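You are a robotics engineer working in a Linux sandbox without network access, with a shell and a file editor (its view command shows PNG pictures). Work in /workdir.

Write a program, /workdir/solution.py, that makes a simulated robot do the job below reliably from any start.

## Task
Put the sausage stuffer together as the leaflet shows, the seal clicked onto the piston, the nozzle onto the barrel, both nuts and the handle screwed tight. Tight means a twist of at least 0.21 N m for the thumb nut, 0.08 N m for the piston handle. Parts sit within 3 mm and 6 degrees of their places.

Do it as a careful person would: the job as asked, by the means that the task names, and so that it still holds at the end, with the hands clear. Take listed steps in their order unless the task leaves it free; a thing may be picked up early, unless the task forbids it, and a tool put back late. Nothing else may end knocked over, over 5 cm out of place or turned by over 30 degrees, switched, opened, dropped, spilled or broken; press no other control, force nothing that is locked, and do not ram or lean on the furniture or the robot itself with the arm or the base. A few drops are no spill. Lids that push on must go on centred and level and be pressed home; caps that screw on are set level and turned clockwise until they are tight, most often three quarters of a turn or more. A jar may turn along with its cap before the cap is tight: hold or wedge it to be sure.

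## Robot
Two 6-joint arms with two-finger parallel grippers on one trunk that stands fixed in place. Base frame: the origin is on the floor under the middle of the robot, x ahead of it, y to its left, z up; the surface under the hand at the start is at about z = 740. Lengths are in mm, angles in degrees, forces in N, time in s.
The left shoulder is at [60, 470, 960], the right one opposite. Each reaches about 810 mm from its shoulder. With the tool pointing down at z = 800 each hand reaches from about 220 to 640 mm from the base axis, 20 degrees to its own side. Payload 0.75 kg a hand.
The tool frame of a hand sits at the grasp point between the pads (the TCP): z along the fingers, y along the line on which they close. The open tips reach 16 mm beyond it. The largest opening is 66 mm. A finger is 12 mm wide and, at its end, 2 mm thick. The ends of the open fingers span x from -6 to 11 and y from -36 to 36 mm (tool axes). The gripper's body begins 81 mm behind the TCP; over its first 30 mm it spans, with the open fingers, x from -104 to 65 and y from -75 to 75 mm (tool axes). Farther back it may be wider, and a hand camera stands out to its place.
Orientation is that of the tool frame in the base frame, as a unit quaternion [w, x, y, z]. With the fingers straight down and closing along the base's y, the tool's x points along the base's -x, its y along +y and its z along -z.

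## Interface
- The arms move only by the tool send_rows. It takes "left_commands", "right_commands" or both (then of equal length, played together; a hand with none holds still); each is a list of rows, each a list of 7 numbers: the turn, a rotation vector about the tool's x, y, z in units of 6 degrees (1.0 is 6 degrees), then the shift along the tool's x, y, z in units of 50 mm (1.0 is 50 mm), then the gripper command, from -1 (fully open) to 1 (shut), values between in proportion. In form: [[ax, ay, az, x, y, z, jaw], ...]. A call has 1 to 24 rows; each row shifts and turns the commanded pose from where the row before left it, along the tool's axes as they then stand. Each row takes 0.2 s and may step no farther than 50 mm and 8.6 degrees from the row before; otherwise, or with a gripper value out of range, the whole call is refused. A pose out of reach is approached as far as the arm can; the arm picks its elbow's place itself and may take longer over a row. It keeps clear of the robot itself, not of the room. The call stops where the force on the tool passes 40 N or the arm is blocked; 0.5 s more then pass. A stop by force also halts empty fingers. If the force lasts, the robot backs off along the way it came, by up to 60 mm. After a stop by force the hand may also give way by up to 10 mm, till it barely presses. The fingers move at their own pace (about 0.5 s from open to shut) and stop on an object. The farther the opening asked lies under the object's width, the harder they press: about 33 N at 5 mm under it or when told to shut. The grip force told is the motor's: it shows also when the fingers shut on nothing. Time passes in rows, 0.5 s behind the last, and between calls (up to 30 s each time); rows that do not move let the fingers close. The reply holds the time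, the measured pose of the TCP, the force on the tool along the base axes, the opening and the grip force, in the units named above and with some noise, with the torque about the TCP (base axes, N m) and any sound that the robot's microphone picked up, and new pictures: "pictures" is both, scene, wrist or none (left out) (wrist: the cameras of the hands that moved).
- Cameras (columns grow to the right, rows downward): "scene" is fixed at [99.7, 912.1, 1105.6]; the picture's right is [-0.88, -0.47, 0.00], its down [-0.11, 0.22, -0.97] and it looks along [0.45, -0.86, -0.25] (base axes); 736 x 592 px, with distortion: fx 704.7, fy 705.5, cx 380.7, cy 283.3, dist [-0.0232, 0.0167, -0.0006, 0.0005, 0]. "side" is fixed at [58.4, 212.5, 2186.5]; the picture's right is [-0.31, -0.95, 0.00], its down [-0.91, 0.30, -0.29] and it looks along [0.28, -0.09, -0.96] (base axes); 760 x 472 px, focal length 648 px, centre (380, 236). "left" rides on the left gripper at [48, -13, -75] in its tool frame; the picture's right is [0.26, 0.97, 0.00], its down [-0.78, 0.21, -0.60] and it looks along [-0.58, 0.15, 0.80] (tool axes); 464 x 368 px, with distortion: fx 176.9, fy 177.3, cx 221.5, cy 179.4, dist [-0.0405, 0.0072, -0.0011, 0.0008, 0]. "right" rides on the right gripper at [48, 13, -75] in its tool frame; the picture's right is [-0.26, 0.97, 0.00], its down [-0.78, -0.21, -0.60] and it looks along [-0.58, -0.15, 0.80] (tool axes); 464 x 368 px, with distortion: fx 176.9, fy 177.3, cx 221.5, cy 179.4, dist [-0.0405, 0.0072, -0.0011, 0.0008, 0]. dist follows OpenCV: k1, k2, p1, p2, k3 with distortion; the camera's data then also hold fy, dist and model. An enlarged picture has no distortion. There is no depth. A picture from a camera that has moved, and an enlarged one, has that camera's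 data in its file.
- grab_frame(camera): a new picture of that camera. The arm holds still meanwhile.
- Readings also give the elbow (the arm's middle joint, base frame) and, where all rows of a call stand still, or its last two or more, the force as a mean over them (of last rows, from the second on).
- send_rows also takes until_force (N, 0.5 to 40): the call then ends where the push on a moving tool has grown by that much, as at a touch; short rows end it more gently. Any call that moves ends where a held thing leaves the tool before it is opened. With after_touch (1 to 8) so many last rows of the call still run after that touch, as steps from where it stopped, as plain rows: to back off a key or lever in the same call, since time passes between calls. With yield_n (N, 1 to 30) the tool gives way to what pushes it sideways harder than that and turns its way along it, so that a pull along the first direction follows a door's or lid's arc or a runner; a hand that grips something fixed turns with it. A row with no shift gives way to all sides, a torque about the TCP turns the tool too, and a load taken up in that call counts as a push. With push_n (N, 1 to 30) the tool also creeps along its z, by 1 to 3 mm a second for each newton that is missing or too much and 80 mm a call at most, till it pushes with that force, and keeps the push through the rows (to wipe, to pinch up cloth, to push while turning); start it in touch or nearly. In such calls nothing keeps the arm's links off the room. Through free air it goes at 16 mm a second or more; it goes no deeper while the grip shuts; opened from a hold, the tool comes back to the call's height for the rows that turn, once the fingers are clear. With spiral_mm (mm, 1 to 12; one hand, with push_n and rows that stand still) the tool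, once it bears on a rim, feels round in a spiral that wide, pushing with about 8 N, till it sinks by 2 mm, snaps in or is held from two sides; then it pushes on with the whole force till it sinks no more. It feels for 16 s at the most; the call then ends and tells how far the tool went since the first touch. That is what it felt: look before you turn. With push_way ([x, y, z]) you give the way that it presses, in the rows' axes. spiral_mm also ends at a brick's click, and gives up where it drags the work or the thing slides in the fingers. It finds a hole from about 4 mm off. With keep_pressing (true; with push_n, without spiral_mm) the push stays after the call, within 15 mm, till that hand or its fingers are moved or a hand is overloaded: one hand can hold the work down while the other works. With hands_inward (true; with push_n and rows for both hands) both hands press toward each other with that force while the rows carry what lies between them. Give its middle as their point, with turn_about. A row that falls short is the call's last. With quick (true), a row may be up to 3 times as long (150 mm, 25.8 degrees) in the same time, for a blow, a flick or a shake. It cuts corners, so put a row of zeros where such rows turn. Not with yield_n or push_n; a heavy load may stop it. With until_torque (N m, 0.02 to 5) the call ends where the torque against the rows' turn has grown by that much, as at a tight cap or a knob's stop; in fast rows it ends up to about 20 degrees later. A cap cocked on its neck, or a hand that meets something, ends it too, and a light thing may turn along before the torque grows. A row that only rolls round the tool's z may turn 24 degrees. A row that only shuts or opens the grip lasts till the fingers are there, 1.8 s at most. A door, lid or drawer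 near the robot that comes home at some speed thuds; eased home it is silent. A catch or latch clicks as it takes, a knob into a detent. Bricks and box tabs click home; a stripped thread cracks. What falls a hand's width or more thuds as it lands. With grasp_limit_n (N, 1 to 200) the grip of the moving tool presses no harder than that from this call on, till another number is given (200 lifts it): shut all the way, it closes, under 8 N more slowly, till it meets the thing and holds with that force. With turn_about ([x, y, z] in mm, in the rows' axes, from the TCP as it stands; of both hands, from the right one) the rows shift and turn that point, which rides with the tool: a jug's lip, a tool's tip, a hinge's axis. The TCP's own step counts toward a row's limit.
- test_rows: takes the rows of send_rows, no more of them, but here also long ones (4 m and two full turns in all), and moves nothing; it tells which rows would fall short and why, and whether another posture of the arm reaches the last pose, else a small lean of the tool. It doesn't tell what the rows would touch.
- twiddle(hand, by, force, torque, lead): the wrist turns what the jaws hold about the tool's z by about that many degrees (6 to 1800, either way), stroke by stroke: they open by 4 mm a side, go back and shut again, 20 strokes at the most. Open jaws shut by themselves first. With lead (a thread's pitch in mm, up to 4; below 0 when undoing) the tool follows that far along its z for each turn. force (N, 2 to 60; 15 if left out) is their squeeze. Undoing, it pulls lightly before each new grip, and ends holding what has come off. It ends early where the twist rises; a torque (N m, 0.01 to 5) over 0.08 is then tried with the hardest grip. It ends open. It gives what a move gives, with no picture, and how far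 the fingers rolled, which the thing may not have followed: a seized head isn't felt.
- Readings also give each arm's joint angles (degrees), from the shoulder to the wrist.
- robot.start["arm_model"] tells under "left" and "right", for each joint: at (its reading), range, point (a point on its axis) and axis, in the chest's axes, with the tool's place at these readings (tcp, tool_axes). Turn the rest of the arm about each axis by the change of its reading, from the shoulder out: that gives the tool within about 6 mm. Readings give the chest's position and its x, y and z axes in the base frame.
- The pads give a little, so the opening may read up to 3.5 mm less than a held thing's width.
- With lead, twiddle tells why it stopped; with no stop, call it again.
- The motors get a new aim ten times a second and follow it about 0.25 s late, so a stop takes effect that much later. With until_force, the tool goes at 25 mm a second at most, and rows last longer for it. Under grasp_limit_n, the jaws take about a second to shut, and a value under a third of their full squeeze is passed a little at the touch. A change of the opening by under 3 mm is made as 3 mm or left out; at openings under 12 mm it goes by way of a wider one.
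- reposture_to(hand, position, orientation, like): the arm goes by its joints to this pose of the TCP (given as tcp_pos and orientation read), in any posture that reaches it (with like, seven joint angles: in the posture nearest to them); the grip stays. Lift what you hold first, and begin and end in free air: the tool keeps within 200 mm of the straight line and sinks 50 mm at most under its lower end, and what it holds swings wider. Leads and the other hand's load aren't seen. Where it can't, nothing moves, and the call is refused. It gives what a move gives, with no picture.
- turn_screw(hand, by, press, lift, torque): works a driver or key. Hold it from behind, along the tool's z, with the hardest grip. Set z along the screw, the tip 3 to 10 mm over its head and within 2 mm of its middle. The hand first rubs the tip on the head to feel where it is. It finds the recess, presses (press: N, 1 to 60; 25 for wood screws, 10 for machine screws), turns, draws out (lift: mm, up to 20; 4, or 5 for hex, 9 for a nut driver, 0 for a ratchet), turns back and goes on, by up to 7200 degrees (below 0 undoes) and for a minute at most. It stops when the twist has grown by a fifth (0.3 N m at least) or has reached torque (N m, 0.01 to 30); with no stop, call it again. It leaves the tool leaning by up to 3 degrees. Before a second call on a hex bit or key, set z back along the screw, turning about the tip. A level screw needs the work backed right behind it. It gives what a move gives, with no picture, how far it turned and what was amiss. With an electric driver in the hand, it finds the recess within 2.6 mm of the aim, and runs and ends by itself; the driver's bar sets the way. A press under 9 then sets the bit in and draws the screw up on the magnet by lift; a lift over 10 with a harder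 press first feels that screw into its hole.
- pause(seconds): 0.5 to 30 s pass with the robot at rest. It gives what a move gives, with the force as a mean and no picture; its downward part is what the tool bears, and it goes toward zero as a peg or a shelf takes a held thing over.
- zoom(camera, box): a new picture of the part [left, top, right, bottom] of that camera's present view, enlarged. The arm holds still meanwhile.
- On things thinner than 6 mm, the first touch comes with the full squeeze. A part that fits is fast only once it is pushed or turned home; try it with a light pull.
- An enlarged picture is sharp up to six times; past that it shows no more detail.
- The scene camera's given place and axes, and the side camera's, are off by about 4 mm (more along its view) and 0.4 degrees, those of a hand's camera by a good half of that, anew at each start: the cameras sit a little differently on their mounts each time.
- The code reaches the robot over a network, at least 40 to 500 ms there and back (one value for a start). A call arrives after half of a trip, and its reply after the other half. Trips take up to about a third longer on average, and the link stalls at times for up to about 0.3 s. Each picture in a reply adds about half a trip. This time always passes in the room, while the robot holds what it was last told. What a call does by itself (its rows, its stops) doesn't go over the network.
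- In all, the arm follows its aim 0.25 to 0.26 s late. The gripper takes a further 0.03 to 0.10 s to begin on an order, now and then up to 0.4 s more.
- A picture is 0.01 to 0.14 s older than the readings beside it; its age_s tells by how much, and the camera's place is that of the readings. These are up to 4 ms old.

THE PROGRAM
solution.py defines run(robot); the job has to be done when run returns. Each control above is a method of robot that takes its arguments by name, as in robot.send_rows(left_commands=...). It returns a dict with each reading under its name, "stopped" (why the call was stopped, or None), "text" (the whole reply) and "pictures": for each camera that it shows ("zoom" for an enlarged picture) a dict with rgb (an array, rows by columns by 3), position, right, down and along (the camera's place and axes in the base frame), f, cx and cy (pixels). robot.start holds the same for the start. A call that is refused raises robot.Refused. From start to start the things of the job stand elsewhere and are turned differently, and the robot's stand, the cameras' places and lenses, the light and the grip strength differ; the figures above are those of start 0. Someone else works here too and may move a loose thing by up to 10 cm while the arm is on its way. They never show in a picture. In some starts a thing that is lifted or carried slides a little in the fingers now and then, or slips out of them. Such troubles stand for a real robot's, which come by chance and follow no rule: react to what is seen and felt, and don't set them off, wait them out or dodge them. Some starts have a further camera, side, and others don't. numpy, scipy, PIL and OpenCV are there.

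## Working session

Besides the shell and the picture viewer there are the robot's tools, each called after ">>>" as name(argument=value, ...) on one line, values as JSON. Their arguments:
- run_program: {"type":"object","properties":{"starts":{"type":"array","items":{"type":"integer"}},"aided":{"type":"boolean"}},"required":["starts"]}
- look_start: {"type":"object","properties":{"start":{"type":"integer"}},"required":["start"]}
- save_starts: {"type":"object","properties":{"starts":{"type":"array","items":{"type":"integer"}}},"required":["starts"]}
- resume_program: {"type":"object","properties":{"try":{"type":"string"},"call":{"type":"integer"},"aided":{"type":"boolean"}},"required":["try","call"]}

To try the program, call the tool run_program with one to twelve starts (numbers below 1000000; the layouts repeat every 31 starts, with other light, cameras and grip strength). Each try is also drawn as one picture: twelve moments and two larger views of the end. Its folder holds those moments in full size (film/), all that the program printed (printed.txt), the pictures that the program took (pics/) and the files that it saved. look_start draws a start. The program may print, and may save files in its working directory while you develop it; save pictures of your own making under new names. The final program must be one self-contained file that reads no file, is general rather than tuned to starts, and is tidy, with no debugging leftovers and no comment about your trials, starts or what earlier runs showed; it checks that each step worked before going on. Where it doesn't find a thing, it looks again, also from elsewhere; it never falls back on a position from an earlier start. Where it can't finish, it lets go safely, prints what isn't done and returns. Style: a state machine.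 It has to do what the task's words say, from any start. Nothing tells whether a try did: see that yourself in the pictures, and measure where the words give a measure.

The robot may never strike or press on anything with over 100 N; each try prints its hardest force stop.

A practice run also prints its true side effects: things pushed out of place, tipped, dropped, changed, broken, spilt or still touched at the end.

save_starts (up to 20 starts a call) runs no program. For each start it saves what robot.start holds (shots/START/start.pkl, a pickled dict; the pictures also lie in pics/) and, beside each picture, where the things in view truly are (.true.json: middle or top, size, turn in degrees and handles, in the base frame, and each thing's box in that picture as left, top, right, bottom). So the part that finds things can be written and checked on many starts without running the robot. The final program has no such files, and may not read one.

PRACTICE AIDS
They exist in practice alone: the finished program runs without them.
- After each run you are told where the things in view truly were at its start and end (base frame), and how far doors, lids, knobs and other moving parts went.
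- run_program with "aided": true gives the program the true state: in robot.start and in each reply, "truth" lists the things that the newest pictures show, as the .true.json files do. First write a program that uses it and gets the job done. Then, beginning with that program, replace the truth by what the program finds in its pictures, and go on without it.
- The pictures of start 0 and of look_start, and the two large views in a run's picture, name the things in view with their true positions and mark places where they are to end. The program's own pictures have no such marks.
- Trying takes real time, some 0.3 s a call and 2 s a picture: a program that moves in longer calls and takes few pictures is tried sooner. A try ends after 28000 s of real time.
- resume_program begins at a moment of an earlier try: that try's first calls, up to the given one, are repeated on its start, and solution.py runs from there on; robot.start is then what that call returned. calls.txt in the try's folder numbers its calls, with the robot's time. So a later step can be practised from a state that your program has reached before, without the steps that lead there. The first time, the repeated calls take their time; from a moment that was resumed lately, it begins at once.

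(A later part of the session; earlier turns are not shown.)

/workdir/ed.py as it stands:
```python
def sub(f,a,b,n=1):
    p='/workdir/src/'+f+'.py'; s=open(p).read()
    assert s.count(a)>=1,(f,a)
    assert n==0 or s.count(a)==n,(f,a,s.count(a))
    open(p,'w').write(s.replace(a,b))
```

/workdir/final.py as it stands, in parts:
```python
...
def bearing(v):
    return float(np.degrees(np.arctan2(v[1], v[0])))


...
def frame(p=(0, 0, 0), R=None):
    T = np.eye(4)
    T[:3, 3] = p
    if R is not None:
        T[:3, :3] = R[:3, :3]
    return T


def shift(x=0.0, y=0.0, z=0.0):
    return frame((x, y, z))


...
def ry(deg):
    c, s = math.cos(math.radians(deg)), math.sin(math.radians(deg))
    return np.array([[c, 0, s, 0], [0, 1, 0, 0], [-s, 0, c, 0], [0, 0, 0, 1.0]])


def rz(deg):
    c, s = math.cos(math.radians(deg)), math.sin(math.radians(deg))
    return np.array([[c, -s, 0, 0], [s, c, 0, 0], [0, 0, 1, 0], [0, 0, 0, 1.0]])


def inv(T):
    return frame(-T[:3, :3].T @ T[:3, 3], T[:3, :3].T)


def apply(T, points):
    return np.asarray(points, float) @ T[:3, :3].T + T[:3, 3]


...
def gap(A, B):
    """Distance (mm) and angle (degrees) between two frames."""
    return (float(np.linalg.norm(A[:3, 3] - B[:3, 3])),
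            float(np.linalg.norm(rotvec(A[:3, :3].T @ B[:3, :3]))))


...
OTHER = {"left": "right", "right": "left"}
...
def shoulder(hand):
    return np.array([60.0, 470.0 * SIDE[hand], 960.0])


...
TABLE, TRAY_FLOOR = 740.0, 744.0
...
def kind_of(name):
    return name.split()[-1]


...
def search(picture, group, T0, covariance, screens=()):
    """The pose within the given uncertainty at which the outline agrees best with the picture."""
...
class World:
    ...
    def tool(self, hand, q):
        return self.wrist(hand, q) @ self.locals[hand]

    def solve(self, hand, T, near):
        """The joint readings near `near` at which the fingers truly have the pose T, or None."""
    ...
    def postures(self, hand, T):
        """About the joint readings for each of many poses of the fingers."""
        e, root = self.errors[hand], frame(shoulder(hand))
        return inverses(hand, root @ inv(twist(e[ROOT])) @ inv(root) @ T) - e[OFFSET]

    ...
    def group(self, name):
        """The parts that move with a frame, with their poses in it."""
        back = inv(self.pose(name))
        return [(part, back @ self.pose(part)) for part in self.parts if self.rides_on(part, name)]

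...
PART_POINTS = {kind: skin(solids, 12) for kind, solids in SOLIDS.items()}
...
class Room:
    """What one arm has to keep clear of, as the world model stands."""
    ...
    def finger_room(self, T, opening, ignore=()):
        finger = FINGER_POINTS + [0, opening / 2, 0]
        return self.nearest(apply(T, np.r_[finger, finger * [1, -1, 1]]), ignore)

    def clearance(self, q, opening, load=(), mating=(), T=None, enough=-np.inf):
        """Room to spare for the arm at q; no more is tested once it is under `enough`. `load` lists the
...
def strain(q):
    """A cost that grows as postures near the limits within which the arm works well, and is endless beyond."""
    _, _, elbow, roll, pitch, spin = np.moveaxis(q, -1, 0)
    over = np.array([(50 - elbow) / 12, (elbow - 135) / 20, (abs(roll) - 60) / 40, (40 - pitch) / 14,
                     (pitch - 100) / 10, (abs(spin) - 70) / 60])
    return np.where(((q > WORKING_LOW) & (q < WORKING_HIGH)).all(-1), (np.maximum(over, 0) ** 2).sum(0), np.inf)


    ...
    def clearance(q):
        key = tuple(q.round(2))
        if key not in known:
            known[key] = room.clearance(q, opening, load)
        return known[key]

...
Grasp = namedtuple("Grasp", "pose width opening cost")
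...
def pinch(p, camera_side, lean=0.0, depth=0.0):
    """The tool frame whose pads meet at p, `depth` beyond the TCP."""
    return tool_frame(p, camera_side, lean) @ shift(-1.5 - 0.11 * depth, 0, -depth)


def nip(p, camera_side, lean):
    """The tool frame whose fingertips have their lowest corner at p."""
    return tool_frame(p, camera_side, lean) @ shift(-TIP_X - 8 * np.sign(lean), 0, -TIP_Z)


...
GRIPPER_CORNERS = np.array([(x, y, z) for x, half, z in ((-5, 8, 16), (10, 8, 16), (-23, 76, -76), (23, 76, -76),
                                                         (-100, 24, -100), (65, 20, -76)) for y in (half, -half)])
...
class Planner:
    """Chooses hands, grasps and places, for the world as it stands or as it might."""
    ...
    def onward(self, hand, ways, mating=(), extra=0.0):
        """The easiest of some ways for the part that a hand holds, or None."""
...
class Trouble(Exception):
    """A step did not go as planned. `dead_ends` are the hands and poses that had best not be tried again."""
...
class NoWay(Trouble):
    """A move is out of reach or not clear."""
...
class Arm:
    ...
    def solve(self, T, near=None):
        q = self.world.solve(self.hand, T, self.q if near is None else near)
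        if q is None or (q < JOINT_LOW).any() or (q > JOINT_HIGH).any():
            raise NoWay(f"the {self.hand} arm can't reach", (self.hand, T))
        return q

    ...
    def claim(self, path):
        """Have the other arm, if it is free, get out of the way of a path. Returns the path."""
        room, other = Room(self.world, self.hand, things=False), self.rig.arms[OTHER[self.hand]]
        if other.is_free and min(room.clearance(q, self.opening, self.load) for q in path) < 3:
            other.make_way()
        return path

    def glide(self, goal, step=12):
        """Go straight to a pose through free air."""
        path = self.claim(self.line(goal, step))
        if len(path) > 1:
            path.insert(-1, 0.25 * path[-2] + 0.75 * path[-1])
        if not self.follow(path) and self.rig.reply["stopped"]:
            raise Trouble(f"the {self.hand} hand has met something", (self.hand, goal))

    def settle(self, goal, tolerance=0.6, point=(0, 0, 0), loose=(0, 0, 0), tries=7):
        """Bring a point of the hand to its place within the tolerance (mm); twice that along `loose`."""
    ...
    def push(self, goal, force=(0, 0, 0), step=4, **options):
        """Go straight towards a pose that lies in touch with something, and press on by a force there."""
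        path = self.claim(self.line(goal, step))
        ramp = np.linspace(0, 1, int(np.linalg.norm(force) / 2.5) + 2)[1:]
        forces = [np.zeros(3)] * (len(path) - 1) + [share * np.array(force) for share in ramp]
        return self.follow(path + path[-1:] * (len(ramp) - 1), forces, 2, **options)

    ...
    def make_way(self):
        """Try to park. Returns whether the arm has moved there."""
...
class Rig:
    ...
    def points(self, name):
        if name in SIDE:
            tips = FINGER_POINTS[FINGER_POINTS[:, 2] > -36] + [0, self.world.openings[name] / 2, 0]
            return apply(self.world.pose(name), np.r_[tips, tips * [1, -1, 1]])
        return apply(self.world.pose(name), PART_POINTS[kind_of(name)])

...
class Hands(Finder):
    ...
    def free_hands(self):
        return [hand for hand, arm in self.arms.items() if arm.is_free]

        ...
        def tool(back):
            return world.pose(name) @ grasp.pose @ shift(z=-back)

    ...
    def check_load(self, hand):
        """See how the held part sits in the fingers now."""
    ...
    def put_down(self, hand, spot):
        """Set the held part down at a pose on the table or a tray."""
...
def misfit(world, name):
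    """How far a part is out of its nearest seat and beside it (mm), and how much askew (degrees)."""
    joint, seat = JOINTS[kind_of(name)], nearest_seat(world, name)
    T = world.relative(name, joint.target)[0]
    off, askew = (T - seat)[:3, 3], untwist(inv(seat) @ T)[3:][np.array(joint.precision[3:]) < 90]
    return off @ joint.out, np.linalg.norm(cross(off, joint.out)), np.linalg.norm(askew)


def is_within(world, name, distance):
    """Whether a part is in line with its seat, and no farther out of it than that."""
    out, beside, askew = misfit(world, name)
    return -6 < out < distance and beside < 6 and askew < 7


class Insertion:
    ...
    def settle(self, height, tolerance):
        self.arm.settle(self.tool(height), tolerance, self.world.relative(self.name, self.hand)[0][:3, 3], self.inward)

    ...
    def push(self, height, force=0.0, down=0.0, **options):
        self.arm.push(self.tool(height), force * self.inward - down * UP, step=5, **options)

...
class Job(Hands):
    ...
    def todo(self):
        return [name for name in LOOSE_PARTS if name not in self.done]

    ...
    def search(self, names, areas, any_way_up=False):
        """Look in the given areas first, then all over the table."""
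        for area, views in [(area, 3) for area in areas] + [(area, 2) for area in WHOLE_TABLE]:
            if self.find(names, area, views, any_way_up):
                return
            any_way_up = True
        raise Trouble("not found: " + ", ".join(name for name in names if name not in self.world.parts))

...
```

```bash
cd /workdir && cat src/world.py src/room.py && cat src/harness.py | head -180 && cat rs.sh hsol.py
```

```text
from see import *

# ------------------------------------------------------------- world model

CAMERA_MOUNT = {"left": frame((47.7, -12.6, -75), turn((-31.16, -24.0, 72.47))),
                "right": frame((47.7, 12.6, -75), turn((-25.66, -33.4, 100.8)))}
MID_POSTURE = np.array([40.0, 20.0, 85.0, 0.0, 70.0, 0.0])
DRIFT = np.array([0.04, 0.04, 0.06, 0.1, 0.1, 0.1])
# An arm's errors: joint offsets, their slopes, their local drift, the shoulder's pose, two link lengths.
OFFSET, SLOPE, LOCAL, ROOT, LINKS = slice(0, 6), slice(6, 12), slice(12, 18), slice(18, 24), slice(24, 26)
ARM_SIGMA = np.r_[1.2, 1, 1, 3.5, 2.5, 2.5, 0.3, 0.4, 0.4, 0.3, 0.3, 0.1, DRIFT, 4, 4, 3, 0.6, 0.6, 0.01, 1.5, 1.5]
EXACT = (0.01,) * 6


class World:
    """A Kalman filter over a tree of frames: the arms' errors, the cameras and the parts."""

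    def __init__(self):
        self.P = np.diag(np.tile(ARM_SIGMA, 2) ** 2)
        self.errors = {hand: np.zeros(len(ARM_SIGMA)) for hand in SIDE}
        self.slots = {hand + " wrist": slice(k * len(ARM_SIGMA), (k + 1) * len(ARM_SIGMA))
                      for k, hand in enumerate(SIDE)}
        self.joints, self.openings = {}, {}
        self.parents, self.locals, self.parts = {}, {}, []
        self.dead_ends, self.screwing = [], None
        for hand in SIDE:
            self.put(hand, np.eye(4), (0.4, 0.4, 0.7, 0.1, 0.1, 0.1), hand + " wrist")
            self.put(hand + " camera", CAMERA_MOUNT[hand], (2, 2, 4, 0.25, 0.25, 0.25), hand + " wrist")

    def put(self, name, local, sigmas, parent=None):
        """Set a frame anew, with the uncertainty `sigmas` in its own axes."""
        if name not in self.slots:
            self.slots[name] = slice(len(self.P), len(self.P) + 6)
            self.P = np.pad(self.P, (0, 6))
        self.parents[name], self.locals[name] = parent, local
        self.parts = self.parts + [part for part in self.parents if kind_of(part) in MESH
                                   and part not in self.parts and self.rides_on(part, name)]
        self.P[self.slots[name]] = self.P[:, self.slots[name]] = 0
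        self.loosen(name, sigmas)

    def forget(self, name):
        """A part, and all that is on it, is no longer known to be anywhere."""
        self.attach(name, None)
        self.parts = [part for part in self.parts if not self.rides_on(part, name)]

    def imagine(self, name, local, parent=None):
        """A copy for planning, with one part elsewhere."""
        other = copy.copy(self)
        other.locals, other.parents = {**self.locals, name: local}, {**self.parents, name: parent}
        other.parts = [*self.parts, *([] if name in self.parts else [name])]
        return other

    def loosen(self, name, sigmas, pivot=np.eye(4)):
        """A frame may have moved by `sigmas`, about the frame `pivot` fixed in it."""
        A = carry(inv(pivot))
        self.P[self.slots[name], self.slots[name]] += A @ np.diag(np.square(sigmas)) @ A.T

    def pivot(self, name):
        """The frame in a part about which it is apt to move: the hand that holds it, or its middle, set level."""
        if self.parents[name] in SIDE:
            return inv(self.locals[name])
        return frame(MESH[kind_of(name)].middle * [1, 1, tilt_of(self.pose(name)) > 30], self.pose(name)[:3, :3].T)

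    def loosened(self, name, sigmas):
        """A copy in which a part may have moved by `sigmas` about its pivot."""
        other = copy.copy(self)
        other.P = self.P.copy()
        other.loosen(name, sigmas, self.pivot(name))
        return other

    def spun(self, name, angle):
        """A copy in which a part has turned about its axis, without what is on it."""
        other, slot, A = self.loosened(name, EXACT), self.slots[name], carry(rz(angle))
        other.locals = {part: rz(-angle) @ T if self.parents[part] == name else T for part, T in self.locals.items()}
        other.locals[name] = self.locals[name] @ rz(angle)
        other.P[slot] = A @ other.P[slot]
        other.P[:, slot] = other.P[:, slot] @ A.T
        other.loosen(name, (0.5, 0.5, 0.2, 0.1, 0.1, 6))
        return other

    def attach(self, name, parent):
        """From now on the frame moves with another one (None: with the table)."""
        self.locals[name], J = self.relative(name, parent)
        self.parents[name] = parent
        F = np.eye(len(self.P))
        F[self.slots[name]] = J
        self.P = F @ self.P @ F.T

    def move_joints(self, hand, q):
        if hand in self.joints:
            keep = math.exp(-0.5 * np.linalg.norm((q - self.joints[hand]) * [1, 1, 1, 0.5, 0.5, 0.3]) / 20)
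            k = self.slots[hand + " wrist"].start + np.arange(LOCAL.start, LOCAL.stop)
            self.errors[hand][LOCAL] *= keep
            self.P[k] *= keep
            self.P[:, k] *= keep
            self.P[k, k] += (1 - keep ** 2) * DRIFT ** 2
        self.joints[hand] = q

    def wrist(self, hand, q, with_jacobian=False):
        """Where the tool frame truly is when the joints read q."""
        e, spread = self.errors[hand], (q - MID_POSTURE) / 60
        tool, points, axes = chain(hand, q + e[OFFSET] + e[SLOPE] * spread + e[LOCAL])
        links, root = unit(np.diff(points[1:4], axis=0)), frame(shoulder(hand))
        T = root @ twist(e[ROOT]) @ inv(root) @ frame(e[LINKS] @ links) @ tool
        if not with_jacobian:
            return T
        Rt = tool[:3, :3].T
        joints = np.vstack([Rt @ np.radians(cross(axes, tool[:3, 3] - points)).T, Rt @ axes.T])
        return T, np.c_[joints, joints * spread, joints, carry(inv(root) @ tool), np.r_[Rt @ links.T, np.zeros((3, 2))]]

    def tool(self, hand, q):
        return self.wrist(hand, q) @ self.locals[hand]

    def solve(self, hand, T, near):
        """The joint readings near `near` at which the fingers truly have the pose T, or None."""
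        q = near
        for _ in range(3):
            q = inverse(hand, T @ inv(self.tool(hand, q)) @ forward(hand, q), q)
            if q is None:
                break
        return q

    def postures(self, hand, T):
        """About the joint readings for each of many poses of the fingers."""
        e, root = self.errors[hand], frame(shoulder(hand))
        return inverses(hand, root @ inv(twist(e[ROOT])) @ inv(root) @ T) - e[OFFSET]

    def pose(self, name):
        if name is None:
            return np.eye(4)
        if name.endswith("wrist"):
            return self.wrist(name.split()[0], self.joints[name.split()[0]])
        return self.pose(self.parents[name]) @ self.locals[name]

    def locate(self, name):
        """A frame's pose, and its twist for a change of the state."""
        J = np.zeros((6, len(self.P)))
        if name is None:
            return np.eye(4), J
        if name.endswith("wrist"):
            T, J[:, self.slots[name]] = self.wrist(name.split()[0], self.joints[name.split()[0]], True)
            return T, J
        T, J = self.locate(self.parents[name])
        J = carry(self.locals[name]) @ J
        J[:, self.slots[name]] += np.eye(6)
        return T @ self.locals[name], J

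    def relative(self, name, other):
        (T, J), (S, K) = self.locate(name), self.locate(other)
        L = inv(S) @ T
        return L, J - carry(L) @ K

    def doubt(self, name, other=None, pivot=np.eye(4)):
        """The uncertainty of one frame (at `pivot`) against another."""
        J = carry(pivot) @ self.relative(name, other)[1]
        return np.sqrt(np.diag(J @ self.P @ J.T))

    def nudge(self, dx):
        for name, slot in self.slots.items():
            if name.endswith("wrist"):
                self.errors[name.split()[0]] += dx[slot]
            else:
                self.locals[name] = self.locals[name] @ twist(dx[slot])

    def update(self, name, other, measured, information, gradient, noise):
        """Take in a measured pose of one frame in another."""
        applied = np.zeros(len(self.P))
        for _ in range(3):
            T, J = self.relative(name, other)
            gain = self.P @ J.T @ np.linalg.inv(np.eye(6) + information @ (J @ self.P @ J.T + noise))
            dx = gain @ (information @ (untwist(inv(T) @ measured) + J @ applied) + gradient)
            self.nudge(dx - applied)
            applied = dx
        self.P = self.P - gain @ information @ J @ self.P
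        self.P = (self.P + self.P.T) / 2

    def rides_on(self, name, carrier):
        return name is not None and (name == carrier or self.rides_on(self.parents.get(name), carrier))

    def footing(self, name):
        """The part at the bottom of the stack that a part is in; None if a hand holds it."""
        if name not in self.parts:
            return None
        return name if self.parents[name] is None else self.footing(self.parents[name])

    def group(self, name):
        """The parts that move with a frame, with their poses in it."""
        back = inv(self.pose(name))
        return [(part, back @ self.pose(part)) for part in self.parts if self.rides_on(part, name)]

    def meshes(self, name):
        return fingers(self.openings[name]) if name in SIDE else [(MESH[kind_of(name)], np.eye(4))]

    def screens(self, camera, without):
        """Everything that may hide something, in the camera's frame."""
        back = inv(self.pose(camera))
        found = [(mesh, back @ self.pose(name) @ local) for name in self.parts + list(SIDE)
                 if name != without and kind_of(name) != "tray" for mesh, local in self.meshes(name)]
        for hand in SIDE:
            if not camera.startswith(hand):
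                points = chain(hand, self.joints[hand])[1]
                found.append((GRIPPER_MESH[hand], back @ self.pose(hand)))
                found += [(LINK_MESH, back @ frame(a, swing(UP, b - a))) for a, b in zip(points[1:3], points[2:4])]
        return found

    def expect(self, name, camera):
        """A thing's expected pose before a camera, its uncertainty, and the part of that due to the picture."""
        T, J = self.relative(name, camera)
        ray = T[:3, :3].T @ T[:3, 3]
        noise = np.diag(np.square([0.12, 0.12, 0.12, 0.1, 0.1, 0.1]))
        noise[:3, :3] += np.outer(ray, ray) * 0.006 ** 2
        return T, J @ self.P @ J.T + noise, noise

    def fit(self, picture, camera, name):
        T, covariance, _ = self.expect(name, camera)
        fit = Fit(picture, self.meshes(name), T, covariance, self.screens(camera, name))
        if kind_of(name) == "nut" and is_inverted(picture, fit.pose):
            fit.score = 0.0
        return fit

    def accept(self, camera, name, fit):
        self.update(name, camera, fit.pose, fit.information, fit.gradient, self.expect(name, camera)[2])
from world import *

# --------------------------------------------------------------- clearance


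def prism(hx, hy, r, z0, z1, T=np.eye(4), wall=1e6):
    """A solid for distance tests: a rounded rectangle, hollow if `wall` is given, from z0 to z1."""
    return T @ shift(z=(z0 + z1) / 2), (hx, hy, r, wall, (z1 - z0) / 2)


def cylinder(r, z0, z1, T=np.eye(4), wall=1e6):
    return prism(r, r, r, z0, z1, T, wall)


def box(x0, x1, y0, y1, z0, z1):
    return prism((x1 - x0) / 2, (y1 - y0) / 2, 0, z0, z1, shift((x0 + x1) / 2, (y0 + y1) / 2))


def limb(a, b, r):
    return cylinder(r, -r / 2, np.linalg.norm(b - a) + r / 2, frame(a, swing(UP, b - a)))


SOLIDS = {
    "base": [prism(62.5, 100, 19.5, 0, PLATE), cylinder(47.2, PLATE, CUP_TOP, wall=6.4),
             *[cylinder(radius, 0, top, shift(y=y))
               for y in (POST_Y, -POST_Y) for radius, top in ((8, POST_SHOULDER), (4, STUD_TOP))]],
    "barrel": [cylinder(40.5, 0, BARREL_TOP, wall=2.6), cylinder(12.5, 40, SPIGOT_X, shift(z=OUTLET_Z) @ ry(90))],
    "nozzle": [cylinder(15, 0, 30, ry(90)), cylinder(9, 30, 100, ry(90))],
    "piston": [cylinder(r, 0, top) for r, top in ((36, FLANGE), (29, HUB_TOP), (7.8, ROD_TOP), (4, PISTON_TOP))],
    "seal": [cylinder(36.5, 0, 12, wall=7.2)],
    "bridge": [prism(17, 93, 16.5, 0, BRIDGE_THICKNESS)],
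    "nut": [cylinder(15.5, 0, 19)],
    "handle": [cylinder(13, 0, 30), cylinder(8.5, -50, 50, shift(z=20) @ ry(90))],
    "tray": [prism(160, 140, 20, 0, 10, wall=5)],
}
# The two rests on the left tray that the nozzle lies on at first, in the nozzle's frame, and that frame in the tray's.
CRADLE, CRADLED = [box(9, 17, -19.5, 19.5, -20, 1), box(70, 78, -12.5, 12.5, -20, 1)], shift(8, 75, 24)
ROBOT = [box(-400, 180, -630, 630, 0, 830), *[cylinder(80, -130, 40, frame(shoulder(hand))) for hand in SIDE]]
TRAYS = ("left tray", "right tray")
BERTH = {"arm": 15, "robot": 6, "clutter": 5}


def gripper_body(hand):
    y = -12.6 * SIDE[hand]
    return [box(-23, 23, -76, 76, -101, -76), box(-29, 29, -45, 45, -101, -97), box(-38, 25, -22, 22, -145, -101),
            box(25, 65, y - 12, y + 12, -100, -76), box(-72, -38, -22, 22, -140, -112),
            prism(23.5, 24, 0, -14, 14, shift(-88, 0, -121) @ ry(27))]


def skin(solids, spacing):
    """Points on the surface of solids."""
    points = []
    for T, (hx, hy, r, _, hz) in solids:
        corners = oblong(hx, hy, r, int(r * 1.6 / spacing) + 2)
        sides = zip(corners, np.roll(corners, -1, 0))
        ring = np.concatenate([np.linspace(a, b, int(np.ceil(np.linalg.norm(b - a) / spacing - 1e-6)), endpoint=False)
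                               for a, b in sides])
        levels = np.linspace(-hz, hz, int(2 * hz / spacing) + 2)
        points += [apply(T, np.c_[ring, np.full(len(ring), z)]) for z in levels]
    return np.concatenate(points)


def finger_points():
    z = np.r_[16, 12, 7, np.arange(0, -72, -8.0)]
    x0, x1, y0, y1 = (np.interp(z, FINGER[:, 0], FINGER[:, k]) for k in (1, 2, 3, 4))
    x0, x1 = np.minimum(x0, TIP_X - 8), np.maximum(x1, TIP_X + 8)
    return np.concatenate([np.c_[x0 + s * (x1 - x0), y, z] for s in (0, 0.33, 0.67, 1) for y in (y0, y1)])


FINGER_POINTS = finger_points()
BODY_POINTS = {hand: skin(gripper_body(hand), 12) for hand in SIDE}
PART_POINTS = {kind: skin(solids, 12) for kind, solids in SOLIDS.items()}


def floor_height(world, points):
    """The height of what a loose part would rest on at each point."""
    height = np.full(len(points), TABLE)
    for name, half, rise in [(tray, (157, 137), TRAY_FLOOR - TABLE) for tray in TRAYS] + [("base", (62, 100), PLATE)]:
        if name in world.parts:
            height[(abs(apply(inv(world.pose(name)), points)[:, :2]) < half).all(1)] = TABLE + rise
    return height


def work_area(world):
    """Least and greatest x and y of the part of the table that the trays show to be there."""
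    corners = np.concatenate([apply(world.pose(tray), PART_POINTS["tray"])[:, :2] for tray in TRAYS])
    return corners.min(0), corners.max(0)


def cradle_pose(world):
    """Where the cradle is. While the nozzle lies in it, that tells it better than the tray does."""
    T = world.pose("left tray") @ CRADLED
    if world.footing("nozzle") == "nozzle":
        nozzle = world.pose("nozzle")
        if gap(nozzle, T)[0] < 40 and nozzle[2, 3] > T[2, 3] - 3 and abs(wrap(yaw_of(nozzle) - yaw_of(T))) < 12:
< truncated lines 318-341 >
...0, half + 20, -25, 16)]
    if world.screwing == hand:
        solids += [cylinder(110, -150, -76), cylinder(half + 32, -76, -25)]
    limbs = [limb(a, b, 45) for a, b in zip(points[1:4], [*points[2:4], apply(T, (0, 0, -150))])]
    return [("arm", T @ local, size) for local, size in solids] + [("arm", *solid) for solid in limbs]


class Room:
    """What one arm has to keep clear of, as the world model stands."""

    def __init__(self, world, hand, things=True, other_arm=True, table_weight=1.0):
        self.world, self.hand = world, hand
        found = (thing_solids(world) if things else []) + (arm_solids(world, OTHER[hand]) if other_arm else [])
        self.names = np.array([name for name, _, _ in found])
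        self.back = np.array([inv(T)[:3] for _, T, _ in found], np.float32)
        self.sizes = np.array([size for _, _, size in found], np.float32)
        self.berth = np.array([BERTH.get(name, 0) for name in self.names], np.float32)
        self.weight = np.where(self.names == "table", table_weight, 1.0)

    def distances(self, points, which=slice(None)):
        X = self.back[which] @ np.r_[points.T, [np.ones(len(points))]].astype(np.float32)
        hx, hy, r, wall, hz = self.sizes[which].T[:, :, None]
        a, b = abs(X[:, 0]) - hx + r, abs(X[:, 1]) - hy + r
        flat = np.hypot(np.maximum(a, 0), np.maximum(b, 0)) + np.minimum(np.maximum(a, b), 0) - r
        flat, up = np.maximum(flat, -flat - wall), abs(X[:, 2]) - hz
        inside = np.minimum(np.maximum(flat, up), 0)
        return np.hypot(np.maximum(flat, 0), np.maximum(up, 0)) + inside - self.berth[which, None]

    def nearest(self, points, ignore=(), within=40):
        """The least distance from the points to any solid."""
        middle = (points.min(0) + points.max(0)) / 2
        near = self.distances(middle[None])[:, 0] < np.linalg.norm(points - middle, axis=1).max() + within
        for name in ignore:
            near &= self.names != name
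        return float((self.distances(points, near).min(1) * self.weight[near]).min(initial=within))

    def gaps(self, points, ignore=()):
        """The distance from each point to the nearest solid."""
        return self.distances(points, ~np.isin(self.names, ignore)).min(0, initial=1000)

    def finger_room(self, T, opening, ignore=()):
        finger = FINGER_POINTS + [0, opening / 2, 0]
        return self.nearest(apply(T, np.r_[finger, finger * [1, -1, 1]]), ignore)

    def clearance(self, q, opening, load=(), mating=(), T=None, enough=-np.inf):
        """Room to spare for the arm at q; no more is tested once it is under `enough`. `load` lists the
        carried parts with their poses in the hand. They may touch the things `mating`."""
        T = self.world.tool(self.hand, q) if T is None else T
        carried = [name for name, _ in load]
        least = self.finger_room(T, opening, carried)
        if least > enough:
            least = min(least, self.nearest(apply(T, BODY_POINTS[self.hand]), carried) - 2)
        for name, local in load:
            if least > enough:
                least = min(least, self.nearest(apply(T @ local, PART_POINTS[kind_of(name)]), [*carried, *mating]))
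        if least > enough:
            joints = chain(self.hand, q)[1]
            arm = np.r_[np.linspace(joints[2], joints[3], 9), np.linspace(joints[3], apply(T, (0, 0, -150)), 3)]
            least = min(least, self.nearest(arm, carried, 80) - 40)
        return least
from dev import *
import rig as R, os, builtins, sys
from job import *
import job as J, traceback
os.makedirs('ov',exist_ok=True)
LOG=open('log.txt','a')
def say(*a): print(*a,file=LOG,flush=True)
STATE={'n':0,'calls':0,'wrench':[]}
def fmt(T): return '(%.1f %.1f %.1f | yaw %.1f tilt %.1f)'%(*T[:3,3],yaw_of(T),tilt_of(T))
def _read(self,picture,camera,names,slack=None,_o=R.Rig.read):
    W=self.world; fits=[]; of=World.fit
    def fit(w,p,c,n):
        T0=w.relative(n,c)[0]; f=of(w,p,c,n); fits.append((n,f,untwist(inv(T0)@f.pose),w.screens(c,n))); return f
    World.fit=fit
    try: seen=_o(self,picture,camera,names,slack)
    finally: World.fit=of
    tries=Counter(x[0] for x in fits)
    fits=[max([x for x in fits if x[0]==n],key=lambda x:(seen.get(n) is x[1],x[1].score)) for n in tries]
    STATE['n']+=1
    say('  pic %d %s f=%.0f:'%(STATE['n'],camera,picture.f),'; '.join('%s%s %.2f n%d s%.1f w%.0f %s'%(n+'*'*(tries[n]>2),'' if n in seen else ' REJECT',f.score,f.count,f.surprise,f.spread,' '.join('%.1f'%x for x in d)) for n,f,d,_ in fits))
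    from see import Outline
    im=(255*(picture.rgb[:,:,::-1]/255.)**.75).astype(np.uint8).copy()
    for n,f,_,scr in fits:
        o=Outline(picture,W.meshes(n),f.pose,scr,spacing=6)
        if len(o):
            for p in o.project(f.pose)[0]: cv2.circle(im,tuple(int(x) for x in p*16),12,(0,255,0) if n in seen else (255,0,255),-1,cv2.LINE_AA,4)
    cv2.imwrite('ov/%03d.jpg'%STATE['n'],im)
    return seen
R.Rig.read=_read
def _call(self,control,_o=R.Rig.call,**k):
    r=_o(self,control,**k); STATE['calls']+=1
    for t in r.get('truth',[]): STATE.setdefault('truth',{})[t['name']]=t
    extra=[l for l in r['text'].split('\n') if not l.startswith(('clock','left_','right_','left joints','right joints','chest','stops so far','picture','truth')) and l.strip()]
    if control!='zoom' and (r['stopped'] or extra): say('  call',STATE['calls'],control,r['stopped'],' / '.join(extra)[:400])
    return r
R.Rig.call=_call
def _zoom(self,camera,box=None,_o=R.Rig.zoom):
    STATE['calls']+=1; return _o(self,camera,box)
R.Rig.zoom=_zoom
def seed(job,start):
    W=job.world; tr=truth(start)
    for n,ts in tr.items():
        if n not in NAME: continue
        k=NAME[n]; ts=sorted([t for t in ts if t['centre'][0]<560 or k!='tray'],key=lambda t:-t['centre'][1])
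        for i,t in enumerate(ts):
            name=k if k not in('nut','tray') else (('left ','right ') if k=='tray' else ('first ','second '))[i if len(ts)>1 else int(t['centre'][1]<0)]+k
            T=true_pose(t)
            if k=='tray': T[2,3]=740
            W.put(name,T,(3,3,.3,.3,.3,3))
def save(job,tag):
    robot=job.robot; job.robot=None
    pickle.dump((job,STATE),open('state_%s.pkl'%tag,'wb')); job.robot=robot
    say('SAVED',tag,'at call',STATE['calls'])
def load(robot,path):
    job,st=pickle.load(open(path,'rb')); job.robot=robot; STATE.update(st); return job
def status(job,hand,tag=''):
    a=job.arms[hand]; say(tag,'tool',fmt(a.pose),'open %.1f'%a.opening,'F',np.round(a.force,1),'M',a.torque,'call',STATE['calls'])
def rel(job,name,other,tag=''):
    h=[h for h in SIDE if job.world.rides_on(name,h)]
    say(tag,name,'in',other,fmt(job.world.relative(name,other)[0]),'sd',np.round(job.world.doubt(name,other),1),'F',np.round(job.arms[h[0]].force,1) if h else '','call',STATE['calls'])
def inhand(job,hand,name,grasp): say('in hand',untwist(job.world.relative(name,hand)[0]@grasp.pose),job.world.doubt(name,hand),'open',job.arms[hand].opening)


import find as F
def draw_fit(picture,W,camera,name,f,ok):
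    STATE['n']+=1
    im=(255*(picture.rgb[:,:,::-1]/255.)**.75).astype(np.uint8).copy()
    o=Outline(picture,W.meshes(name),f.pose,W.screens(camera+' camera',name),spacing=6)
    if len(o):
        for p in o.project(f.pose)[0]: cv2.circle(im,tuple(int(x) for x in p*16),12,(0,255,0) if ok else (255,0,255),-1,cv2.LINE_AA,4)
    cv2.imwrite('ov/%03d.jpg'%STATE['n'],im)
def _try(self,picture,camera,name,rest,T,step,slack,_o=F.Finder.try_pose):
    f=_o(self,picture,camera,name,rest,T,step,slack)
    draw_fit(picture,self.world,camera,name,f,f.score>SURE)
    say('  pic %d try %s %s tilt%.0f %s f=%.0f score %.2f n%d s%.1f'%(STATE['n'],camera,name,tilt_of(rest.pose),'level' if slack[2]<1 else 'lean',picture.f,f.score,f.count,f.surprise),fmt(self.world.pose(camera+' camera')@f.pose))
    return f
F.Finder.try_pose=_try
def _sweep(world,picture,camera,name,area,rests,_o=F.sweep):
    t=time.time(); found,step=_o(world,picture,camera,name,area,rests)
    out=[]
    for s,r,T in found:
        if len(out)<3 and all(gap(T,U)[0]>40 for _,U in out): out.append((s,T))
    STATE['n']+=1; im=(255*(picture.rgb[:,:,::-1]/255.)**.75).astype(np.uint8).copy()
    im[abs(picture.field(0)[0])==0]//=2
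    for (s,T),c in zip(out,((0,255,0),(0,255,255),(0,0,255))):
        T=inv(world.pose(camera+' camera'))@T; o=Outline(picture,world.meshes(name),T,spacing=4)
        if len(o):
            for p in o.project(T)[0]: cv2.circle(im,tuple(int(x) for x in p*16),10,c,-1,cv2.LINE_AA,4)
    cv2.imwrite('ov/%03d.jpg'%STATE['n'],im)
    say('  pic %d sweep %s %s f=%.0f step %.1f %.1fs:'%(STATE['n'],camera,name,picture.f,step,time.time()-t),'; '.join('%.2f (%.0f %.0f)'%(s,*T[:2,3]) for s,T in out))
    return found,step
F.sweep=_sweep
def compare(job,s):
    L=pickle.load(open('/workdir/layouts.pkl','rb'))[s%31] if isinstance(s,int) else s
    W=job.world; out=[]
    for name in ['base',*TRAYS,*LOOSE_PARTS]:
        if name not in W.parts: out.append(name+' MISSING'); continue
        k=kind_of(name); T=W.pose(name); ts=[true_pose(t) for n,v in L.items() if NAME.get(n)==k for t in v]
        U=min(ts,key=lambda U:gap(U,T)[0]); per=RESTS[k][0].period; dy=(yaw_of(T)-yaw_of(U)+per/2)%per-per/2
        out.append('%s%s %s y%.0f t%.0f'%('BAD ' if np.linalg.norm(T[:2,3]-U[:2,3])>14 else '',name,np.round(T[:3,3]-U[:3,3]).astype(int),dy,tilt_of(T)))
    say('COMPARE',' | '.join(out))
def which_layout(job):
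    L=pickle.load(open('/workdir/layouts.pkl','rb')); p=job.robot.start['pictures']['scene']['position']
    return min(range(31),key=lambda k:gap(true_pose(L[k]['stuffer base'][0]),job.world.pose('base'))[0]+gap(true_pose(L[k]['stuffer base'][0]),job.world.pose('base'))[1])


def _facing(picture,group,T,screens,beyond,_o=F.facing):
    a=_o(picture,group,T,screens,beyond); say('  pic facing',a); return a
F.facing=R.facing=_facing
def wrap_method(cls,name,before=None,after=None):
    o=getattr(cls,name)
    def w(self,*a,**k):
        if before: before(self,*a,**k)
        r=o(self,*a,**k)
        if after: after(self,r,*a,**k)
        return r
    w.__name__=name; setattr(cls,name,w)
def ins(s,tag): say(' ',tag,s.name,'h %.1f'%s.height,fmt(inv(s.seat)@s.world.relative(s.name,s.joint.target)[0]),'F',np.round(s.arm.force,1),'open %.1f'%s.arm.opening,'call',STATE['calls'])
wrap_method(Insertion,'push',after=lambda s,r,*a,**k: ins(s,'push%s'%(a,)))
wrap_method(Insertion,'line_up',after=lambda s,r,*a,**k: ins(s,'lined up sd%s'%np.round(s.world.doubt(s.name,s.joint.target),1)))
wrap_method(Insertion,'start_thread',after=lambda s,r,*a,**k: ins(s,'started'))
wrap_method(Hands,'reach_for',before=lambda s,n,m: say(' REACH',n,m.hand,'cost %.1f'%m.cost,'lean %.0f'%(180-tilt_of(s.world.pose(n)@m.grasp.pose)),fmt(s.world.pose(n)),'to',fmt(m.way[-1]) if len(m.way) else '','call',STATE['calls']),after=lambda s,r,n,m: status(s,m.hand,'  gripped'))
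wrap_method(Hands,'put_down',before=lambda s,h,T: say(' PUT',h,fmt(T)))
wrap_method(Hands,'drag',after=lambda s,r,d: say(' DRAGGED',fmt(s.world.pose('base')),'planned',fmt(d.move.way[-1])))
wrap_method(Job,'is_seated',after=lambda s,r,n: say(' SEATED',n,r,np.round(misfit(s.world,n),1),fmt(s.world.locals[n])))
wrap_method(Job,'see_seal',after=lambda s,r: say(' SEAL',fmt(s.world.locals['seal'])))
wrap_method(Screwing,'regrip',after=lambda s,r,*a: say('  regrip h %.1f wound %.0f open %.1f'%(s.height,s.wound,s.arm.opening),fmt(s.world.locals[s.name]),'off',np.round(s.arm.pose[:3,3]-s.world.pose(s.name)[:3,3],1),'call',STATE['calls']))
wrap_method(Arm,'roll',after=lambda s,r,a,*x,**k: a>0 and say('   roll %.0f'%a,r,'q5 %.0f'%s.q[5],'M %.2f'%s.torque[2],'F',np.round(s.force,1),'open %.1f'%s.opening))
def _print(*a):
    builtins.print(*a)
    if a and a[0]=='planning again:':
        t=a[1]; say(' SHUN',t,[(h,fmt(T)) for h,T in t.dead_ends],' > '.join(f.name for f in traceback.extract_tb(t.__traceback__) if f.name!='w'),'call',STATE['calls'])
J.print=_print
def _trouble(s,state,t):
    say('TROUBLE',state,repr(t),'call',STATE['calls'])
    if not isinstance(t,Trouble): say(traceback.format_exc())
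    else: say('   at',' > '.join(f.name for f in traceback.extract_tb(t.__traceback__) if f.name!='w'))
wrap_method(Job,'after_trouble',before=_trouble)
def _played(s,r,aims,**k):
    if 'mean force' in s.rig.reply['text'] and not s.rig.reply['stopped']: STATE['wrench'].append((s.hand,s.q,s.lag-s.sag,s.force,s.torque))
    if 'out of reach' in s.rig.reply['text']: say('   SHORT q',np.round(s.q),'aims',[np.round(inverses(s.hand,a)) for a in aims[::max(1,len(aims)//8)]])
wrap_method(Arm,'play',after=_played)
T0=time.time()
def drive(job,state='SURVEY',stop=(),most=99):
    """Run with a saved state before each step; stop before the given states."""
    plain=job.states
    def hook(k):
        def go():
            job.states=plain; save(job,'%d'%STATE['calls']); job.states=hooked
            say('STATE',k,'clock %.0f real %.0f'%(job.reply['clock'],time.time()-T0))
            if k in stop or sum(job.troubles.values())>most: return 'END'
            return plain[k]()
        return go
    hooked={k:hook(k) for k in plain}; job.states=hooked
    job.run(state); say('END done',sorted(job.done),'clock %.0f real %.0f'%(job.reply['clock'],time.time()-T0))

DROPS={}
def plan_drops(robot,count,names=None):
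    rng=np.random.default_rng(int(abs(sum(robot.start['left_tcp_pos'])*10+sum(robot.start['pictures']['scene']['position'])*1000)))
    for n in rng.permutation(names or list(LOOSE_PARTS))[:count]: DROPS[str(n)]=rng.uniform(.15,.8)
    say('DROPS',DROPS)
def _follow(self,path,forces=None,rest=1,_o=Arm.follow,**k):
    n=self.holding
    if n in DROPS and sys._getframe(1).f_code.co_name=='travel':
        P=np.array([forward(self.hand,q)[:3,3] for q in path]); d=np.linalg.norm(P[:,:2]-P[0,:2],axis=1)
        if d[-1]>80:
            i=int(np.argmax(d>DROPS.pop(n)*d[-1]))
            _o(self,path[:i+1],None,0); say('DROPPING',n,fmt(self.world.pose(n)),'call',STATE['calls'])
            self.holding=None; self.jaws(self.opening+25); self.jaws(0); self.world.forget(n)
            raise Dropped('the %s was let fall'%n)
    return _o(self,path,forces,rest,**k)
Arm.follow=_follow
wrap_method(Arm,'make_way',after=lambda s,r: r and say('  MADE WAY',s.hand,' > '.join(f.name for f in traceback.extract_stack()[-7:-2] if f.name!='w')))
wrap_method(Job,'recover',after=lambda s,r: say(' RECOVERED',r,'; '.join(n+fmt(s.world.pose(n)) for n in s.todo if n in s.world.parts and (tilt_of(s.world.pose(n))>3 or n==s.todo[0]))))
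#!/bin/bash
# rs.sh rundir call STATE 'stop tuple' most [extra python]
cat > /workdir/solution.py <<EOT
import sys; sys.path.insert(0,'/workdir/src')
from harness import *
def run(robot):
    job=load(robot,'/workdir/runs/$1/state_$2.pkl'); job.troubles=Counter()
    ${6:-pass}
    drive(job,'$3',stop=$4,most=$5)
EOT
import sys; sys.path.insert(0,'/workdir/src')
from harness import *
def run(robot):
    job=Job(robot); drive(job,stop=('NUT',),most=7)
```

```bash
cd /workdir && cat src/drag.py | sed -n 1,163p | grep -n "parts\|LOOSE" ; grep -h "lined up\|gripped" runs/0[5-7]*/log.txt | python3 -c "
import sys,re,numpy as np
A={'lined':[],'grip':[]}
for l in sys.stdin:
    m=re.search(r' F \[([^\]]*)\]',l)
    if m: A['lined' if 'lined' in l else 'grip'].append([float(x) for x in m.group(1).split()])
for k,v in A.items():
    n=np.linalg.norm(v,axis=1); print(k,len(n),np.percentile(n,[50,90,97,99,100]).round(1))
"; grep -n "BRIDGE_THICKNESS\|TIP_X\|TIP_Z" src/parts.py src/shapes.py src/kin.py | head; grep -n "def tool_frame" -A8 src/kin.py; cat t57.py
```

```text
41:        self.todo = [name for name in LOOSE_PARTS if not is_mounted(world, name)]
129:        """A drag with its hand and grasp and the small parts that lie in its way, or None."""
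lined 164 [3.4 5.6 6.3 6.6 7. ]
grip 178 [2.2 4.5 5.8 7.  8. ]
src/parts.py:10:BRIDGE_THICKNESS, NUT_SEAT = 14.0, 164.0
src/parts.py:55:    edge, top = oblong(17, 93, 16.5), BRIDGE_THICKNESS
src/parts.py:83:TIP_X, TIP_Z, WIDEST = 2.5, 16.0, 66.0
201:def tool_frame(p, camera_side, lean=0.0):
202-    """Tool at p, fingers down, its x (the camera's side) towards the bearing `camera_side`.
203-    With `lean` the gripper's body leans over to the camera's side (below 0: away from it)."""
204-    return frame(p) @ rz(camera_side) @ ry(lean) @ rx(180)
import glob,sys,collections
for d in sorted(sum([glob.glob('/workdir/runs/%s_*'%p) for p in sys.argv[1:]],[])):
    c=[l.split() for l in open(d+'/calls.txt')]; t=[float(x[1]) for x in c]; runs=[];k=0;at=[]
        short=c[i][3]=='send_rows' and 0.8<t[i]-t[i-1]<1.32
        if short:k+=1
        else:
            if k>=6: at.append('%d@%d'%(k,t[i]))
            k=0
    print(d[-13:],' '.join(at))
```

```bash
cd /workdir && cat ed.py && cat > e80.py <<'EOF'
from ed import sub
# A
sub('arm','''    def claim(self, path):
        """Have the other arm, if it is free, get out of the way of a path. Returns the path."""
        room, other = Room(self.world, self.hand, things=False), self.rig.arms[OTHER[self.hand]]
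        if other.is_free and min(room.clearance(q, self.opening, self.load) for q in path) < 3:
''','''    def claim(self, path, berth=3):
        """Have the other arm, if it is free, get out of the way of a path. Returns the path."""
        room, other = Room(self.world, self.hand, things=False), self.rig.arms[OTHER[self.hand]]
        if other.is_free and min(room.clearance(q, self.opening, self.load) for q in path) < berth:
''')
sub('arm','''        room, near = Room(self.world, self.hand), self.world.postures(self.hand, goal)
        if opening is not None:
            if opening > self.opening + 3 and room.finger_room(self.pose, opening) < 8:
                self.make_way()
            self.width = opening
        q = self.solve(goal, None if np.isnan(near).any() else near)
        for _ in range(3):
''','''        if opening is not None:
            if opening > self.opening + 3 and Room(self.world, self.hand).finger_room(self.pose, opening) < 8:
                self.make_way()
            self.width = opening
        near = self.world.postures(self.hand, goal)
        q = self.solve(goal, None if np.isnan(near).any() else near)
        self.claim([q], 15)
        room = Room(self.world, self.hand)
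        for _ in range(3):
''')
# E
sub('arm','''    def settle(self, goal, tolerance=0.6, point=(0, 0, 0), loose=(0, 0, 0), tries=7):
        """Bring a point of the hand to its place within the tolerance (mm); twice that along `loose`."""
        for k in range(tries):
            error = apply(goal, point) - apply(self.pose, point)
            axes = rz(bearing(goal[:3, 3] - shoulder(self.hand)))[:3, :3]
            judged = (error - 0.6 * (error @ loose) * np.array(loose)) @ axes
            if gap(self.pose, goal)[1] > 0.5 + 0.4 * tolerance:
                self.glide(goal)
            elif np.linalg.norm(judged) > tolerance * (1 + 0.6 * k / tries):
''','''    def settle(self, goal, tolerance=0.6, point=(0, 0, 0), loose=(0, 0, 0), tries=14):
        """Bring a point of the hand to its place within the tolerance (mm), twice that along `loose`,
        unless it touches something. The tolerance grows with each try."""
        axes = rz(bearing(goal[:3, 3] - shoulder(self.hand)))[:3, :3]
        for leeway in 1 + 0.08 * np.arange(tries):
            error = apply(goal, point) - apply(self.pose, point)
            judged = (error - 0.6 * (error @ loose) * np.array(loose)) @ axes
            if np.linalg.norm(self.force) > TOUCH:
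                break
            if gap(self.pose, goal)[1] > (0.5 + 0.4 * tolerance) * leeway:
                self.glide(goal)
            elif np.linalg.norm(judged) > tolerance * leeway:
''')
sub('arm','''HOME = {hand''','''TOUCH = 14.0
HOME = {hand''')
sub('job','''        insertion.push(0)
        insertion.settle(0, 1)
''','''        for _ in range(4):
            insertion.push(0)
            if misfit(self.world, "seal")[1] < 1:
                break
''')
# B
sub('job','''        for name in ("base", *self.todo):
            if name in self.todo[:1] and''','''        for name in ("base", *(self.todo if len(self.free_hands()) == 2 else self.todo[:1])):
            if name in self.todo[:1] and''')
# C
sub('hands','''        """Set the held part down at any free place, if it can be, at one that it can be fitted from."""
        name, planner = self.arms[hand].holding, Planner(self.world)
        spots = planner.spots(name, any_way_up=True)
''','''        """Set the held part down at any free place, if it can be, at one that it can be fitted from.
        If it has turned so far in the fingers that it can't be laid flat, it is let go with an edge down."""
        name, planner = self.arms[hand].holding, Planner(self.world)
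        spots, held = planner.spots(name, any_way_up=True), self.world.locals[name]
''')
sub('hands','''        way = planner.onward(hand, np.stack([shift(z=30) @ spots, spots], 1), extra=extra)
        if way is None:
            raise NoWay(f"there is no place to put the {name} down")
        self.put_down(hand, way[-1])
''','''        for angle in (0, 15, -15, 30, -30, 50, -50):
            poses = spots @ inv(held) @ ry(angle) @ held
            poses[:, 2, 3] += lowest(spots, PART_POINTS[kind_of(name)]) - lowest(poses, PART_POINTS[kind_of(name)])
            way = planner.onward(hand, np.stack([shift(z=30) @ poses, poses], 1), extra=extra)
            if way is not None:
                return self.put_down(hand, way[-1])
        raise NoWay(f"there is no place to put the {name} down")
''')
sub('plan','''def rank(T):''','''def lowest(poses, points):
    """The height of the lowest of some points for each of many poses."""
    return (poses[..., 2, :3] @ points.T).min(-1) + poses[..., 2, 3]


def rank(T):''')
sub('plan','''        lowest = (poses[..., 2, :3] @ GRIPPER_CORNERS.T).min(-1) + poses[..., 2, 3]
        cost = np.where(lowest > TABLE, strain(q) + (np.fmax(42 - q[..., 2], 0) / 3) ** 2, np.inf)
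''','''        cost = strain(q) + (np.fmax(42 - q[..., 2], 0) / 3) ** 2
        cost = np.where(lowest(poses, GRIPPER_CORNERS) > TABLE, cost, np.inf)
''')
sub('fitting','''        """Line the part up and slip it past the place where it may hang."""
        for attempt in range(4):
''','''        """Line the part up and slip it past the place where it may hang."""
        held = self.world.locals[self.name]
        for attempt in range(4):
''')
sub('fitting','''                if self.height <= gate - 2:
                    return
            self.arm.push(self.tool(gate + 6))
            self.hands.check_load(self.hand)
''','''                if is_within(self.world, self.name, gate - 2):
                    return
            self.arm.push(frame((self.height - gate - 6) * self.inward) @ self.arm.pose)
            self.hands.check_load(self.hand)
            if gap(held, self.world.locals[self.name])[1] > 15:
                raise Trouble(f"the {self.name} has turned in the fingers")
''')
# D
sub('plan','''    "bridge": [Grasp(nip((0, y, 2.5), side, lean), 34, 56, (lean / 25) ** 2 + (y / 20) ** 2)
''','''    "bridge": [Grasp(pinch((0, y, 7.7 + abs(lean) / 10), side, lean, 11), 34, 56, (lean / 25) ** 2 + abs(y) / 8)
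''')
EOF
python3 e80.py && cat t18.py
```

```text
def sub(f,a,b,n=1):
    p='/workdir/src/'+f+'.py'; s=open(p).read()
    assert s.count(a)>=1,(f,a)
    assert n==0 or s.count(a)==n,(f,a,s.count(a))
    open(p,'w').write(s.replace(a,b))
import sys; sys.path.insert(0,'/workdir/src')
import os; os.makedirs('/tmp/off',exist_ok=True); os.chdir('/tmp/off')
from harness import *
def why(room,q,opening,load=()):
    T=room.world.tool(room.hand,q); f=FINGER_POINTS+[0,opening/2,0]; j=chain(room.hand,q)[1]
    out=[]
    sets=[('fing',apply(T,np.r_[f,f*[1,-1,1]]),0),('body',apply(T,BODY_POINTS[room.hand]),2),('arm',np.r_[np.linspace(j[2],j[3],9),np.linspace(j[3],apply(T,(0,0,-150)),3)],40)]+[(n,apply(T@l,PART_POINTS[kind_of(n)]),0) for n,l in load]
    for n,p,m in sets:
        d=room.distances(p).min(1)-m+1000*np.isin(room.names,[a for a,_ in load]); out.append('%s:%s %.0f'%(n,room.names[d.argmin()],d.min()))
    return ' '.join(out)
def show(job,hand,goal,opening=None):
    W=job.world; a=job.arms[hand]; room=Room(W,hand); q=W.solve(hand,goal,W.postures(hand,goal)); opening=max(opening or 0,a.opening)
    print(hand,fmt(a.pose),np.round(a.q),why(room,a.q,opening,a.load)); print(' ->',fmt(goal),np.round(q),why(room,q,opening,a.load))
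    for r in (40,90,150):
        for q0 in (a.q,q):
            h=lifted(hand,q0,r); print('  lift',r,None if h is None else (np.round(h),np.round([room.clearance(x,opening,a.load) for x in between(hand,q0,h)])))
    print('route',route(room,a.q,q,opening,a.load) is not None)
def ld(p): return pickle.load(open('/workdir/runs/'+p+'.pkl','rb'))[0]
home=lambda hand: tool_frame((310, 420 * SIDE[hand], 1070), 180 - 12 * SIDE[hand])
if __name__=='__main__':
    j=ld('038_start2/state_68'); m=Planner(j.world).direct('barrel'); show(j,'left',j.world.pose('barrel')@m.grasp.pose@shift(z=-110),26)
    j=ld('038_start2/state_158'); m=Planner(j.world).direct('seal'); show(j,'right',j.world.pose('seal')@m.grasp.pose@shift(z=-110),26);show(j,'right',j.world.pose('seal')@m.grasp.pose@shift(z=-45),26)
    j=ld('038_start4/state_51'); show(j,'right',home('right'))
    j=ld('038_start4/state_232'); P=Planner(j.world); w=P.onward('left',P.ways_in('nozzle'),['base','barrel']); show(j,'left',w[0]@inv(j.world.locals['nozzle']))
```

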